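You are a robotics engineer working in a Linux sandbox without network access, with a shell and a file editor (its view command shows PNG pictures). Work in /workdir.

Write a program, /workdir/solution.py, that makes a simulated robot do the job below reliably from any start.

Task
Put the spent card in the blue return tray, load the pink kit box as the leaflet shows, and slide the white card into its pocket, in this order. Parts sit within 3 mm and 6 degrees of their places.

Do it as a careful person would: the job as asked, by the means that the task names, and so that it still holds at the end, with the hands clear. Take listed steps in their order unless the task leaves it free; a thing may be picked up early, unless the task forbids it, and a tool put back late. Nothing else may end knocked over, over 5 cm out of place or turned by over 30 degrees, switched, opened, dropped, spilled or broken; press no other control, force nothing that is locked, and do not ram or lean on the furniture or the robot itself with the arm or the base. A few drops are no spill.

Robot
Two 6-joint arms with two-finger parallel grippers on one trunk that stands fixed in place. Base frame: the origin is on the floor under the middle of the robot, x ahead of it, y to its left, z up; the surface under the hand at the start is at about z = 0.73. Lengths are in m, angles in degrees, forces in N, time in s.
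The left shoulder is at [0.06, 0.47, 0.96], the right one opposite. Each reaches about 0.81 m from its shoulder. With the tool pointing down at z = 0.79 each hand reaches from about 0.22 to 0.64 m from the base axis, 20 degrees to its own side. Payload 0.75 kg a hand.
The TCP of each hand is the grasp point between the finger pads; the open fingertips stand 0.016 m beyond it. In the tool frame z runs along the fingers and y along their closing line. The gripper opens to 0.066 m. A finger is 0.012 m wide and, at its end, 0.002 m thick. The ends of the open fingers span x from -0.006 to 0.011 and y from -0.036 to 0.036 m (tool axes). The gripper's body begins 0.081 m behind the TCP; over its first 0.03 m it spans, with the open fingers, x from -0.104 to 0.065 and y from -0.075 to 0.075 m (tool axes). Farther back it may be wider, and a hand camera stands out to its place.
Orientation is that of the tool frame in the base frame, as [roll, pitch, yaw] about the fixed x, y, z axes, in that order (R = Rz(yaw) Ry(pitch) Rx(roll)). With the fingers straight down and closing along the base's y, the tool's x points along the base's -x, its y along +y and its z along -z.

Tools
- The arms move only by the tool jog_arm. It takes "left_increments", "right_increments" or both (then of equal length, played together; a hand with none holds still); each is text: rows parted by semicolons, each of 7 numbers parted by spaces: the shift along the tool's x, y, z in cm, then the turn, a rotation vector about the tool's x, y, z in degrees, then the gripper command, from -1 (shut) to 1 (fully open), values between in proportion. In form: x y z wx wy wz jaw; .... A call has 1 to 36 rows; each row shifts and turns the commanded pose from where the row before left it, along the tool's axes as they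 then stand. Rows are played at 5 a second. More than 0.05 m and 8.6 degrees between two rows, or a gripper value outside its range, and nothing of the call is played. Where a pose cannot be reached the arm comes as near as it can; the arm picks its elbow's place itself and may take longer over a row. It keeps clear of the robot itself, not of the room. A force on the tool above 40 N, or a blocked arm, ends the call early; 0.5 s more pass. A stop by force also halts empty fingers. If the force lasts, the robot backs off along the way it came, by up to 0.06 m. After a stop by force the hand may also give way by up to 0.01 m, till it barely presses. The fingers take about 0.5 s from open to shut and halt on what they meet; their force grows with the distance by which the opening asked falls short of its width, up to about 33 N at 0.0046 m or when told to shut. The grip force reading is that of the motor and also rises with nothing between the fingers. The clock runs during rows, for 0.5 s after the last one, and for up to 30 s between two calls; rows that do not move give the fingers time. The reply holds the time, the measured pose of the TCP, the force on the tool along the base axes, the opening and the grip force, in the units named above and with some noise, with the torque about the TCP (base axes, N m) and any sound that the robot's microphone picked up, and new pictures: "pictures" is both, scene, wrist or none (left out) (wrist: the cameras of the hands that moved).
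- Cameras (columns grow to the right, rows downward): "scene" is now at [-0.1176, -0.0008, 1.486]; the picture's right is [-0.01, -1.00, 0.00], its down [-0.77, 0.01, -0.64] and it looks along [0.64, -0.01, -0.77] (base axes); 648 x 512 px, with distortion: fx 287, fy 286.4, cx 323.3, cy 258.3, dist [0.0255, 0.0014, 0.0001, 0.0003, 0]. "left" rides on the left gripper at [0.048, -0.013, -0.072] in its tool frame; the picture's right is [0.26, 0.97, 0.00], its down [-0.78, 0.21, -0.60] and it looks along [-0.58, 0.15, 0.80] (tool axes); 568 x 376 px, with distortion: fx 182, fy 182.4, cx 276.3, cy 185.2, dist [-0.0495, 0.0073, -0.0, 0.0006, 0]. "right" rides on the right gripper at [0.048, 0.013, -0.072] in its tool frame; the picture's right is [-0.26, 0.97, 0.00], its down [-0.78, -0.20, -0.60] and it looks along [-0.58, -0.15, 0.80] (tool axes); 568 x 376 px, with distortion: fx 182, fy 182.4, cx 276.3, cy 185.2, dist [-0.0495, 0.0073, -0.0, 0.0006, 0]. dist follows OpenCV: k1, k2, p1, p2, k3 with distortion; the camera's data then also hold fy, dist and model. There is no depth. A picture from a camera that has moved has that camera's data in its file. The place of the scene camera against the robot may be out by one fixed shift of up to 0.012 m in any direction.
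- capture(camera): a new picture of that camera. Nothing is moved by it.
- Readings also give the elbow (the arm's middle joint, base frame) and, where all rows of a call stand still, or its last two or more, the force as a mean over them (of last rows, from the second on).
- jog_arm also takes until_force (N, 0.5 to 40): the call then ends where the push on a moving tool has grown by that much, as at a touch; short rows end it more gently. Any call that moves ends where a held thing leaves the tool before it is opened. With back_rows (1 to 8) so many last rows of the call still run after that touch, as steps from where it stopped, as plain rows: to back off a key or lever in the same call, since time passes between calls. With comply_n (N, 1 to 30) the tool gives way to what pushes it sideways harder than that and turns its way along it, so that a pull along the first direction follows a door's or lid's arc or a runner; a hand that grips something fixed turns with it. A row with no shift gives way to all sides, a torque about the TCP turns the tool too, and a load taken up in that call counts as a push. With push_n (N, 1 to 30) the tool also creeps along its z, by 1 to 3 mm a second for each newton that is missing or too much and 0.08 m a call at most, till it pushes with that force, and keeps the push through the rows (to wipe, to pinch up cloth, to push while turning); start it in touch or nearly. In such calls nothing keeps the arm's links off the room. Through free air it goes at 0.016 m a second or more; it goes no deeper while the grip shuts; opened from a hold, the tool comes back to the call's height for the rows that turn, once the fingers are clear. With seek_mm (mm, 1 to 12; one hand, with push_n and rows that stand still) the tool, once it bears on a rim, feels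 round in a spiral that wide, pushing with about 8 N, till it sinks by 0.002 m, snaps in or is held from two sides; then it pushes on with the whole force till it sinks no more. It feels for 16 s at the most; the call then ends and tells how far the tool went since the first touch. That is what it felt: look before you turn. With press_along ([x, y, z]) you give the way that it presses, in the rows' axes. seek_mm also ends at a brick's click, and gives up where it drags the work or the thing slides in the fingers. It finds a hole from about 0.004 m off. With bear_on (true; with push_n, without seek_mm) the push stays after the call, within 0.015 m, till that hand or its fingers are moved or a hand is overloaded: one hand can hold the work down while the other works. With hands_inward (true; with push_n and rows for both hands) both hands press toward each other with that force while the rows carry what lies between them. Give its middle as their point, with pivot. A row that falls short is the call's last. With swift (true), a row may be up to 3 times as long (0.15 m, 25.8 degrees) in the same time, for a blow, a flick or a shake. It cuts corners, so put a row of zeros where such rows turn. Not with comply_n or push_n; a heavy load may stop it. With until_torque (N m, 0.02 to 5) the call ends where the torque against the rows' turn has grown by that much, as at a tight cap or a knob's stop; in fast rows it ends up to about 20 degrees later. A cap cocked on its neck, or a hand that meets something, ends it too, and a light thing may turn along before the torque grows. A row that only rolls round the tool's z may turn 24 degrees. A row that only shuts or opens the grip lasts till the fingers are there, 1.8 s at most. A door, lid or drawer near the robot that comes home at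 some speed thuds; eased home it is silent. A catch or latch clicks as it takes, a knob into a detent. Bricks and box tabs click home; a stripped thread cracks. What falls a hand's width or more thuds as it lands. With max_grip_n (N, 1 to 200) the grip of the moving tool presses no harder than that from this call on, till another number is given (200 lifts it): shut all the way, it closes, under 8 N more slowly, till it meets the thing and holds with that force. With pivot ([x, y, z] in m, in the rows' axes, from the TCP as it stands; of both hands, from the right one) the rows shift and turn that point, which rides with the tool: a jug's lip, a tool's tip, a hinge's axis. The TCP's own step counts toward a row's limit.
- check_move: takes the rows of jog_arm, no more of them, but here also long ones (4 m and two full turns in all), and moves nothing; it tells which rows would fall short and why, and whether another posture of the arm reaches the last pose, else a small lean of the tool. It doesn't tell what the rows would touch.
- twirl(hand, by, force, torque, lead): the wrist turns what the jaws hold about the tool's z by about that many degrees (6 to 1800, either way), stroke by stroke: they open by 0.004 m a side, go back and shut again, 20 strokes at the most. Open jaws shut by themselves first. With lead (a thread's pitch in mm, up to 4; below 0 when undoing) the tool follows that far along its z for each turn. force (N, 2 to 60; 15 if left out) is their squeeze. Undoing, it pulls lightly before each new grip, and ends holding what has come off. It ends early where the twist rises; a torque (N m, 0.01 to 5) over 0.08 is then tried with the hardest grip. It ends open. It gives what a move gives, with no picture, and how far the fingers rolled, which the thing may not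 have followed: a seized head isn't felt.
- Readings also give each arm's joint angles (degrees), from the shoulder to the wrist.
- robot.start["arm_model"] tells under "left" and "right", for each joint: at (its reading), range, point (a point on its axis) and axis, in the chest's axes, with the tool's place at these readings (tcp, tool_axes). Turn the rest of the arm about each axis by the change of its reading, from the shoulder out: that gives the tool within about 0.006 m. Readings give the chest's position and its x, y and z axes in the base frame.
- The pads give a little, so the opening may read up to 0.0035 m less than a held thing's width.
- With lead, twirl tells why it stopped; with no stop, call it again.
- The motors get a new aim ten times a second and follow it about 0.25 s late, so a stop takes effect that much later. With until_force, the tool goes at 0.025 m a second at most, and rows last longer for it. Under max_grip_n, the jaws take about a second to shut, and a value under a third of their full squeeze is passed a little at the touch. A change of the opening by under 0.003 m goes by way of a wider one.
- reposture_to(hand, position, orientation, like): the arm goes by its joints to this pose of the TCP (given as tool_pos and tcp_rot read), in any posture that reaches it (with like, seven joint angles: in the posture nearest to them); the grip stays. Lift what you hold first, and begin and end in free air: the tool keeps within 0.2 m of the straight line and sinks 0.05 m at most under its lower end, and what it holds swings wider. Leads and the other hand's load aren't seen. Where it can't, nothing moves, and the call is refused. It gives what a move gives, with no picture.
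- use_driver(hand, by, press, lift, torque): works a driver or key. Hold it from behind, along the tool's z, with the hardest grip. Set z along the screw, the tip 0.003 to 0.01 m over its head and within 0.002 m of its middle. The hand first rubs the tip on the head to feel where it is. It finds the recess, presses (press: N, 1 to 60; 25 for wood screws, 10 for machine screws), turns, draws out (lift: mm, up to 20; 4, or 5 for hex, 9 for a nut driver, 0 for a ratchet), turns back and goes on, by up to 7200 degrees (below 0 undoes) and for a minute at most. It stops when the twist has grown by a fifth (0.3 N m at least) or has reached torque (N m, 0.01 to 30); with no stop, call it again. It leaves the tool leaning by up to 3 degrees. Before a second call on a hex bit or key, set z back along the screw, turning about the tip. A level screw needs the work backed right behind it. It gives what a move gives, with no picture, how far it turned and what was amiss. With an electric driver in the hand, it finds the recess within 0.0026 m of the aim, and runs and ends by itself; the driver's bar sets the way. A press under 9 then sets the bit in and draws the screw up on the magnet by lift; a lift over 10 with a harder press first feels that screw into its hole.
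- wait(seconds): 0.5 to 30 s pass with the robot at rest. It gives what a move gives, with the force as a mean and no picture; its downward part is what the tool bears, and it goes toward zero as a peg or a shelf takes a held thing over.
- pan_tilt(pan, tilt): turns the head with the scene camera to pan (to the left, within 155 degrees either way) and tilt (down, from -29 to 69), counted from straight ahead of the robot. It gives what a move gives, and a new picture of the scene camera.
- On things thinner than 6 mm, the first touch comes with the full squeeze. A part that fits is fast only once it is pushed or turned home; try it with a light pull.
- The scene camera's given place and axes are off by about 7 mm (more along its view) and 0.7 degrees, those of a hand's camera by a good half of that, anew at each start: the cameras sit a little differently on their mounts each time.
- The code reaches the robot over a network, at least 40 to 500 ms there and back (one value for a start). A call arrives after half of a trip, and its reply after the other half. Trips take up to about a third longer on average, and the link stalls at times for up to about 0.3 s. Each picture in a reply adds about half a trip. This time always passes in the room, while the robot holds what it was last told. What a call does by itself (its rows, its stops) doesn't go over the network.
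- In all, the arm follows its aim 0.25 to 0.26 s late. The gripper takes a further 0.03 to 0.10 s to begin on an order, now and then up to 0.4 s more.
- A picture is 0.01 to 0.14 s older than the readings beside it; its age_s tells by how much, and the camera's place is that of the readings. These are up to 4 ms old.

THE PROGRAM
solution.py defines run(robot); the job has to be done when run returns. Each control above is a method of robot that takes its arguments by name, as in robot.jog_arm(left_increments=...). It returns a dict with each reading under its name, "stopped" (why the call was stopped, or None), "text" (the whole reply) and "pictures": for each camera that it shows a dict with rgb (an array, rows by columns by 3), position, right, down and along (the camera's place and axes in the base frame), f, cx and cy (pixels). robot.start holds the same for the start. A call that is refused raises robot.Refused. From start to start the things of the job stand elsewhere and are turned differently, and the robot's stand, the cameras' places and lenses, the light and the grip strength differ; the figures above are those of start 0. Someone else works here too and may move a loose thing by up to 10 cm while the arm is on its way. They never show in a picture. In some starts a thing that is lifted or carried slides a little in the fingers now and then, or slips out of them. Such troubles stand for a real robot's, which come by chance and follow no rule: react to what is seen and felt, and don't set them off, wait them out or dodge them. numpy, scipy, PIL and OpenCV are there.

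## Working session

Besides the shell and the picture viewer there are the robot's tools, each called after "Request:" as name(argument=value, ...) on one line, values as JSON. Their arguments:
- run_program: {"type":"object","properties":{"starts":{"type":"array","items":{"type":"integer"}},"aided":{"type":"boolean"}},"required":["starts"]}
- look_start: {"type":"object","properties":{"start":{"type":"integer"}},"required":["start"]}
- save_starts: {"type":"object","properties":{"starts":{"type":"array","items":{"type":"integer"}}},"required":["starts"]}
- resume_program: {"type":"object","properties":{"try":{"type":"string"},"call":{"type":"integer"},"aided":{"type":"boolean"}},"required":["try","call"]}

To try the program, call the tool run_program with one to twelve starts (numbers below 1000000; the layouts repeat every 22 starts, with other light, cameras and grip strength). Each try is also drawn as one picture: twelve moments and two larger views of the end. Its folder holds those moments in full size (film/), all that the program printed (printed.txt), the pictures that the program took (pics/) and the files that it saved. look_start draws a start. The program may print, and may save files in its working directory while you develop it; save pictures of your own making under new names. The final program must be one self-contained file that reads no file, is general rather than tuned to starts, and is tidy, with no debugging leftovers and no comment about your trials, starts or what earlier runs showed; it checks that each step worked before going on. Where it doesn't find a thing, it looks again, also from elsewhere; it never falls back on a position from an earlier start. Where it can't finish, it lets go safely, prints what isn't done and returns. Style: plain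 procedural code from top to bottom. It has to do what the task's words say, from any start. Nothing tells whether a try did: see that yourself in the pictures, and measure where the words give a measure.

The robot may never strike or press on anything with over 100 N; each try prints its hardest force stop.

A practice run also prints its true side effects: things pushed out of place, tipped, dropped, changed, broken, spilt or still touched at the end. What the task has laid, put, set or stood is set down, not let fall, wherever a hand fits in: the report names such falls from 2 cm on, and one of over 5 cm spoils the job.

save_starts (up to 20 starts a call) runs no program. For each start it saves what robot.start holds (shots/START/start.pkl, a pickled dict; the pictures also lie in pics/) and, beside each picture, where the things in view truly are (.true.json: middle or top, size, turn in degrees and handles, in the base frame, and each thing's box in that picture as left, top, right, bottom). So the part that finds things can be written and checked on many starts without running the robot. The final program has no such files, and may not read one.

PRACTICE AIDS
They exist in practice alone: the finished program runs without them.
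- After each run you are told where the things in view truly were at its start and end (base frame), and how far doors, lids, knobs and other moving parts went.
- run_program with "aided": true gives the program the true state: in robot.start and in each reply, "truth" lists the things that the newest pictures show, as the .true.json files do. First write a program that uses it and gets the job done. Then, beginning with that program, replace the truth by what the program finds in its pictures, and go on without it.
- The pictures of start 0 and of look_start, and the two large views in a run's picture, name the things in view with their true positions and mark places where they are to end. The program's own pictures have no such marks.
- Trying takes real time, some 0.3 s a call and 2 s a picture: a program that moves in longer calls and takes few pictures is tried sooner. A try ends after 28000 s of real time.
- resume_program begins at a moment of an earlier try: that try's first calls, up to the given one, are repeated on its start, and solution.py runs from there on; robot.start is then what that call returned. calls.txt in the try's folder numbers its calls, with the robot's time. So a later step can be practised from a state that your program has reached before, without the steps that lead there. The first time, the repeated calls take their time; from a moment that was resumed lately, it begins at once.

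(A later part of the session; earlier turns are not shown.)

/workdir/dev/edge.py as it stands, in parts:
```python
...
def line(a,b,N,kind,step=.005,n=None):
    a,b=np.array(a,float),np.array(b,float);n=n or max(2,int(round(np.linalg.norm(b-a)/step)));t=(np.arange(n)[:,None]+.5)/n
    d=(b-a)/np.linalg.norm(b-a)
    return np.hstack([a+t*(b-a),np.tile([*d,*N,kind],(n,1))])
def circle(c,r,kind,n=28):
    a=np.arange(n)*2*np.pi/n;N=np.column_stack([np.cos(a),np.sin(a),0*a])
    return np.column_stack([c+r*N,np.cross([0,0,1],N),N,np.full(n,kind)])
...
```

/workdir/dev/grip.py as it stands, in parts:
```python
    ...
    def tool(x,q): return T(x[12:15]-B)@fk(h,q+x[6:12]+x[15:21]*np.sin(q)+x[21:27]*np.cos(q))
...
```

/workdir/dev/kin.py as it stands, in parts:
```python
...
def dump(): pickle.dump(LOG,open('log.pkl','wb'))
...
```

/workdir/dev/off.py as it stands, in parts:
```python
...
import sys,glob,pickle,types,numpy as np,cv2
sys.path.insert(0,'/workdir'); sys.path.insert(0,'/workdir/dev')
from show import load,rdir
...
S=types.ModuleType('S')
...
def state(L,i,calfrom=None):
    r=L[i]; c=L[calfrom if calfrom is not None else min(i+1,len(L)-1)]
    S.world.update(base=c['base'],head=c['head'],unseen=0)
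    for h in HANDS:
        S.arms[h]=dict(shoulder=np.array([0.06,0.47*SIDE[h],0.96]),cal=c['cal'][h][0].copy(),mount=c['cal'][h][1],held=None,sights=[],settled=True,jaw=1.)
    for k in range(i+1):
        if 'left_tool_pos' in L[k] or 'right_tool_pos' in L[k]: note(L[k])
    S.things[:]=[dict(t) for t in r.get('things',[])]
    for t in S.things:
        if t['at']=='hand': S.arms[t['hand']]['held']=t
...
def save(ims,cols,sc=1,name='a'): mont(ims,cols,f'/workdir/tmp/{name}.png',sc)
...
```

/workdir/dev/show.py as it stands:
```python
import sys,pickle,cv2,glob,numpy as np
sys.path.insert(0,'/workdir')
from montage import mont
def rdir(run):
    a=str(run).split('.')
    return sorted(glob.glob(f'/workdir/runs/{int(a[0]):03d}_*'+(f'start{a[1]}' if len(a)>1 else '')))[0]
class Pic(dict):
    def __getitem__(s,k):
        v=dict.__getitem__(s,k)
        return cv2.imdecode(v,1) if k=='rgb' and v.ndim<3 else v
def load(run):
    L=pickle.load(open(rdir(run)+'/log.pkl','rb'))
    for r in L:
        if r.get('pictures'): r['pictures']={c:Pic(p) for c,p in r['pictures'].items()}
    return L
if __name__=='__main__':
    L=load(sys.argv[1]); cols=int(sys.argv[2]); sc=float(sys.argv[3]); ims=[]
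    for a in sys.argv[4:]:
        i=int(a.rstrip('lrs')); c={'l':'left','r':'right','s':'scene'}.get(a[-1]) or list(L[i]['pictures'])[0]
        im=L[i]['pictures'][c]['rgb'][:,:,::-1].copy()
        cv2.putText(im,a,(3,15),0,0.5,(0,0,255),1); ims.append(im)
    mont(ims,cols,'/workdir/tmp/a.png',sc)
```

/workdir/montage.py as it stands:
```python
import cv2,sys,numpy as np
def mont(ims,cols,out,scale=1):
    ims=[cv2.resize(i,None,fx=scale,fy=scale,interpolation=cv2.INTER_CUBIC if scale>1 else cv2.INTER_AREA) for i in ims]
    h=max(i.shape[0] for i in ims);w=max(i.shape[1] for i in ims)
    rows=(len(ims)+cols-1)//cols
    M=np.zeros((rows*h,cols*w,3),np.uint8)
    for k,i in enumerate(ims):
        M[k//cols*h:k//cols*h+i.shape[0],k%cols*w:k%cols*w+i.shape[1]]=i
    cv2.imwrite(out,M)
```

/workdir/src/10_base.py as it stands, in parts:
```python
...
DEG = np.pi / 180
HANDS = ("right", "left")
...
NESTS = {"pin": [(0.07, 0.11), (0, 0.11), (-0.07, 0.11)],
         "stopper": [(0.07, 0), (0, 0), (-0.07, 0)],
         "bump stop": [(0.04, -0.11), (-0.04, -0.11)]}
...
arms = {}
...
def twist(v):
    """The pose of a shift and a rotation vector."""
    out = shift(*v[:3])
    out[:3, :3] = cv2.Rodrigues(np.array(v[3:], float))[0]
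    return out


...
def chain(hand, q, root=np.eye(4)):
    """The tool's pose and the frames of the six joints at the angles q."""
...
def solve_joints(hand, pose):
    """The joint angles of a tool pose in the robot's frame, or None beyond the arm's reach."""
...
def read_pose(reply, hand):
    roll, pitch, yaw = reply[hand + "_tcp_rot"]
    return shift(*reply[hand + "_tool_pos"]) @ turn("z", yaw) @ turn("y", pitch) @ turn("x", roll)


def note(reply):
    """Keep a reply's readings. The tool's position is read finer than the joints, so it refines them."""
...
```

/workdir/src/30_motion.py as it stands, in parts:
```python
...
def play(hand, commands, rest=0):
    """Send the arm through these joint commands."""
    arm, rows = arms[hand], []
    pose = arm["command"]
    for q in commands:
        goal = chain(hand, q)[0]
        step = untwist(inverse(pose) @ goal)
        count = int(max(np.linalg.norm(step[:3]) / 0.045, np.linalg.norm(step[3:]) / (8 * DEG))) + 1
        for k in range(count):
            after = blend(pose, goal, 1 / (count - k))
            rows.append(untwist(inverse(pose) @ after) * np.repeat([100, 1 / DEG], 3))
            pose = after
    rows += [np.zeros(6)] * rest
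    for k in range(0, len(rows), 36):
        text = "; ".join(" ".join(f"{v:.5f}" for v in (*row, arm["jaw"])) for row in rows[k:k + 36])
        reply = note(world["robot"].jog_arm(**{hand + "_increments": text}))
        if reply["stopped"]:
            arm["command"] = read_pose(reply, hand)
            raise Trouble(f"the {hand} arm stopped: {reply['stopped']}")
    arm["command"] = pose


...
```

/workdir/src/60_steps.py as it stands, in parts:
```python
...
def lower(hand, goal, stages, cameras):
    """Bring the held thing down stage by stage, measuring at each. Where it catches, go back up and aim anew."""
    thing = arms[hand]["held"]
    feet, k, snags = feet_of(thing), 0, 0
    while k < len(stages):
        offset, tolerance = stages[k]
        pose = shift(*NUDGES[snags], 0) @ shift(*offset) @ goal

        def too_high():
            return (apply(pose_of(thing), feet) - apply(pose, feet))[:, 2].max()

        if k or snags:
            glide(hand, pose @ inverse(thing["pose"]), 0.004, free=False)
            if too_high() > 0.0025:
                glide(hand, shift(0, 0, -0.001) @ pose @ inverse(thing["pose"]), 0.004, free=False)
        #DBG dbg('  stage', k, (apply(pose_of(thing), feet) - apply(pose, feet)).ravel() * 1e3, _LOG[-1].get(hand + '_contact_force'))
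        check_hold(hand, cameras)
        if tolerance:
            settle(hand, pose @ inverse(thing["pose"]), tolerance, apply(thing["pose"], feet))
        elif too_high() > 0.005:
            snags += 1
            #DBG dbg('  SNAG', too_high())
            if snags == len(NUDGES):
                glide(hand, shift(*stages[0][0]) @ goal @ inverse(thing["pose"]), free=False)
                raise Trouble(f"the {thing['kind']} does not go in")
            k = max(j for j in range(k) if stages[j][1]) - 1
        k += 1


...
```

View /workdir/runs/013_start6/film.png

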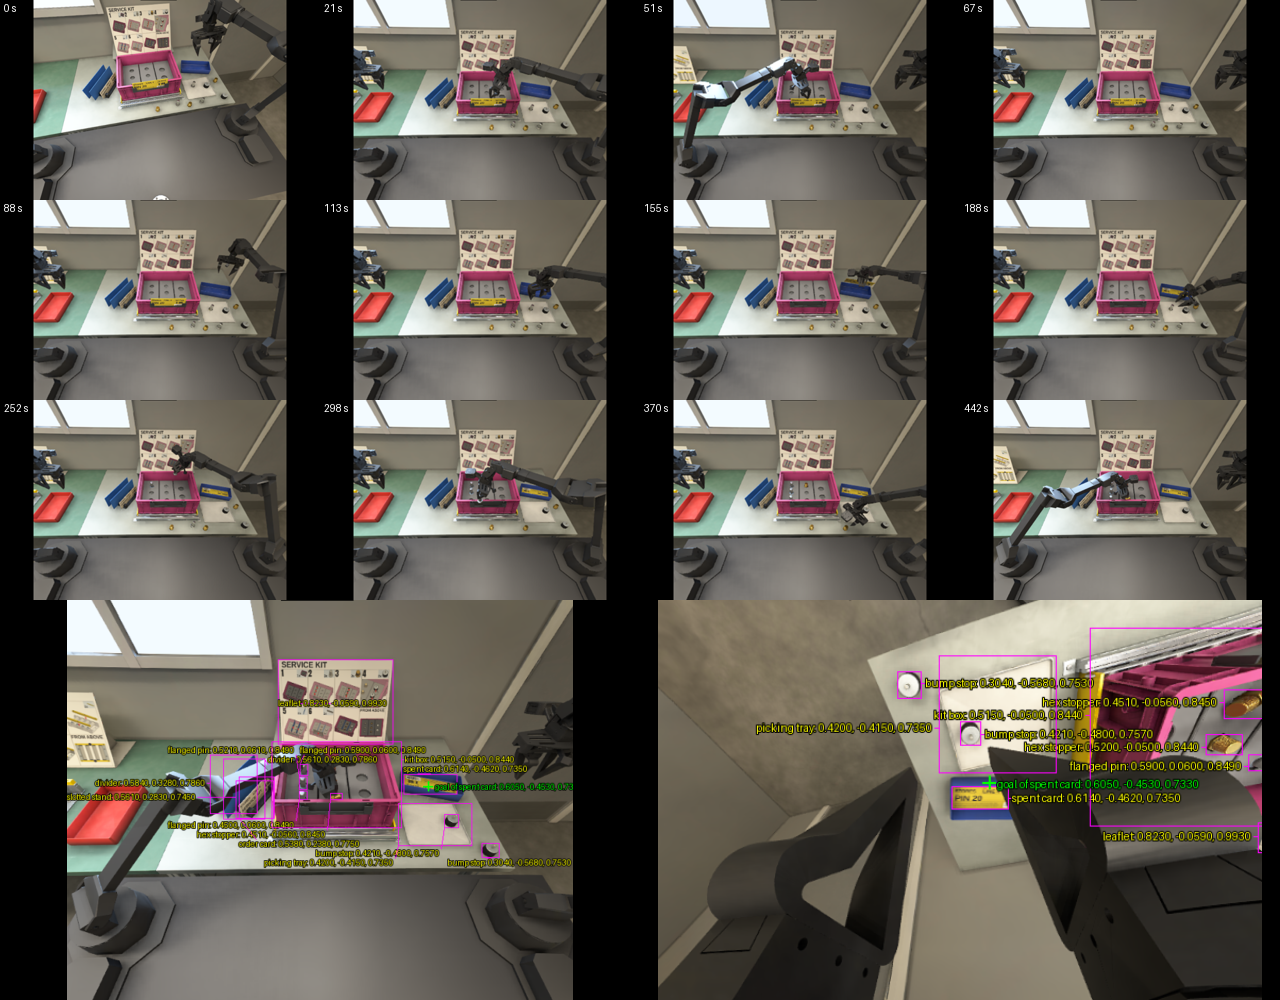

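```bash
cd /workdir && cat > dev/track.py <<'E'
import sys,pickle; sys.path.insert(0,'/workdir/dev')
from off import *
def collect(run):
    L=load(run); state(L,0,5); cmd={h:read_pose(L[0],h) for h in HANDS}; out=[]; way={h:np.zeros(6) for h in HANDS}
    for i,r in enumerate(L):
        if r['call']!='jog_arm': continue
        h='left' if 'left_increments' in r['args'] else 'right'; q0=S.arms[h]['q'].copy(); C=[solve_joints(h,cmd[h])]
        for row in r['args'][h+'_increments'].split(';'):
            v=np.array(row.split(),float); cmd[h]=cmd[h]@twist(v[:6]*np.repeat([.01,DEG],3)); C.append(solve_joints(h,cmd[h]))
        note(r)
        if r['stopped']: cmd[h]=read_pose(r,h); continue
        if any(c is None for c in C): continue
        held=[t['kind'] for t in r['things'] if t['at']=='hand' and t['hand']==h]
        out.append(dict(run=run,i=i,h=h,q0=q0,q=S.arms[h]['q'].copy(),C=np.array(C),held=held[0] if held else None,tag=r['tag'],F=r[h+'_contact_force']))
    return out
if __name__=='__main__':
    D=sum([collect(r) for r in sys.argv[1:]],[]); pickle.dump(D,open('/workdir/tmp/track.pkl','wb')); print(len(D))
E
python3 dev/track.py 13.0 13.3 13.4 13.6 13.8 13.13; cat > dev/t4.py <<'E'
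import sys,pickle; sys.path.insert(0,'/workdir/dev')
from off import *
D=pickle.load(open('/workdir/tmp/track.pkl','rb'))
state(load('13.0'),0,5)
W,Hh=520,300; ims=[]
for j in (0,1,2,4):
  for run in ('13.13','13.6','13.4'):
    im=np.full((Hh,W,3),255,np.uint8)
    for d in D:
        if d['run']!=run or 'lower<' in d['tag'] and 'settle' not in d['tag']: continue
        C=d['C']; dq=np.diff(C[:,j]); k=np.nonzero(np.abs(dq)>0.03*DEG)[0]
        if not len(k) or abs(d['q'][j]-d['q0'][j])<.15*DEG: continue
        e=(d['q'][j]-C[-1,j])/DEG; tool,fr=chain(d['h'],d['q']); sh=S.arms[d['h']]['shoulder']
        r=np.linalg.norm(tool[:2,3]-fr[{0:1,1:1,2:2,4:4}[j]][:2,3])
        col=(0,0,255) if dq[k[-1]]>0 else (255,0,0)
        p=(int(r*650),int(Hh*.65-e*55))
        if d['h']=='left': cv2.rectangle(im,(p[0]-2,p[1]-2),(p[0]+2,p[1]+2),col,-1 if d['held'] in NESTS else 1)
        else: cv2.circle(im,p,3,col,-1 if d['held'] in NESTS else 1)
    for e in (-1,0,1,2,3): cv2.line(im,(0,int(Hh*.65-e*55)),(W,int(Hh*.65-e*55)),(200,200,200) if e else (0,0,0),1)
    cv2.putText(im,f'{run} j{j}',(3,15),0,.5,(0,0,0),1); ims.append(im)
save(ims,3)
E
python3 dev/t4.py
```

```text
693
```

View /workdir/tmp/a.png

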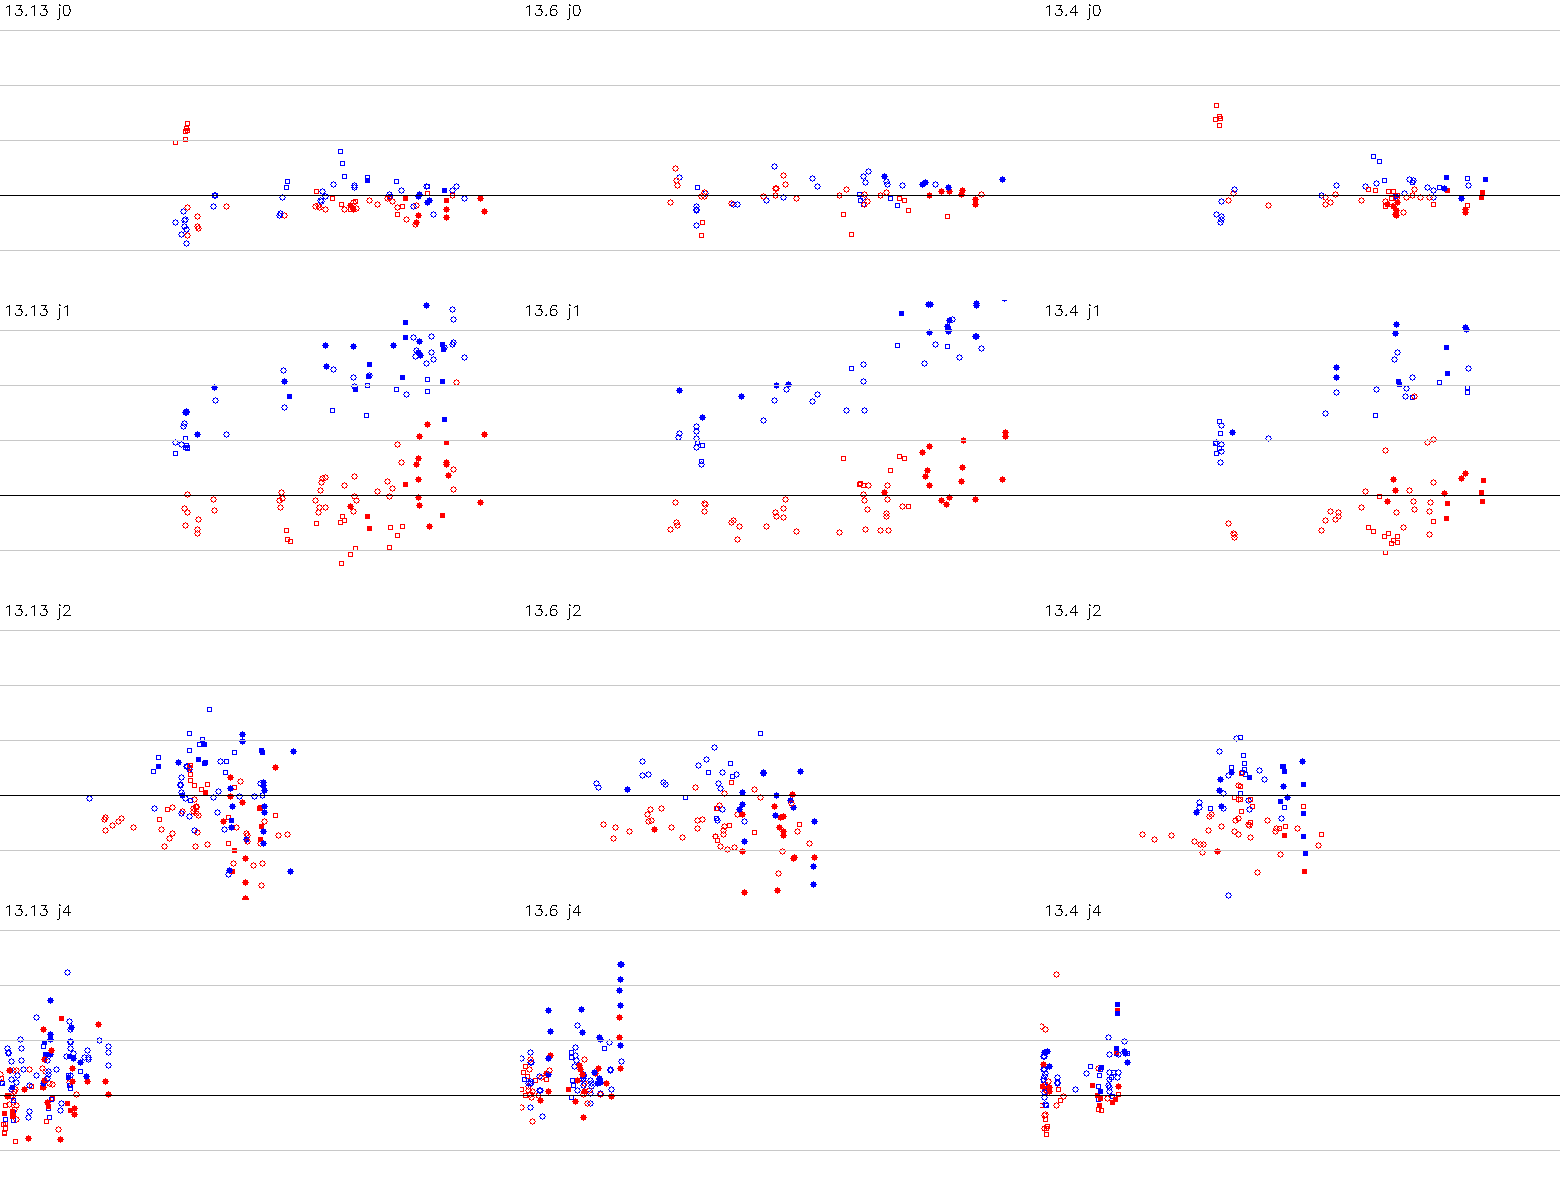

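```bash
cd /workdir && ls && ls src dev runs 2>/dev/null; wc -l src/*.py; cat build.sh
```

```text
__pycache__
build.sh
dev
montage.py
pics
pr.sh
runs
shots
solution.py
src
start0
tmp
dev:
ba.py
cmds.py
e1.py
e2.py
e3.py
e4.py
e5.py
e6.py
e7.py
edge.py
feas.py
fing.py
grip.py
harness.py
kfit.py
kfit2.py
kin.py
layouts.py
off.py
plot.py
show.py
t1.py
t2.py
t3.py
t4.py
track.py
vis.py

runs:
003_start6
004_start6
005_start4
005_start6
006_start6
007_start4
008_start4
009_start4
010_start4
011_start4
012_start1
012_start16
012_start18
012_start19
012_start5
012_start9
013_start0
013_start13
013_start3
013_start4
013_start6
013_start8

src:
10_base.py
20_edges.py
30_motion.py
40_find.py
50_grasps.py
55_survey.py
60_steps.py
70_run.py
  228 src/10_base.py
  361 src/20_edges.py
  334 src/30_motion.py
  117 src/40_find.py
  113 src/50_grasps.py
  195 src/55_survey.py
  199 src/60_steps.py
   59 src/70_run.py
 1606 total
#!/bin/bash
# build.sh            -> final program;  build.sh dev [experiment] -> with logging harness
cd /workdir
if [ "$1" = dev ]; then cat src/*.py $2 dev/harness.py | sed 's/#DBG //' > solution.py; else cat src/*.py | grep -v '#DBG ' > solution.py; fi
python3 -m py_compile solution.py && wc -l solution.py; date
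```

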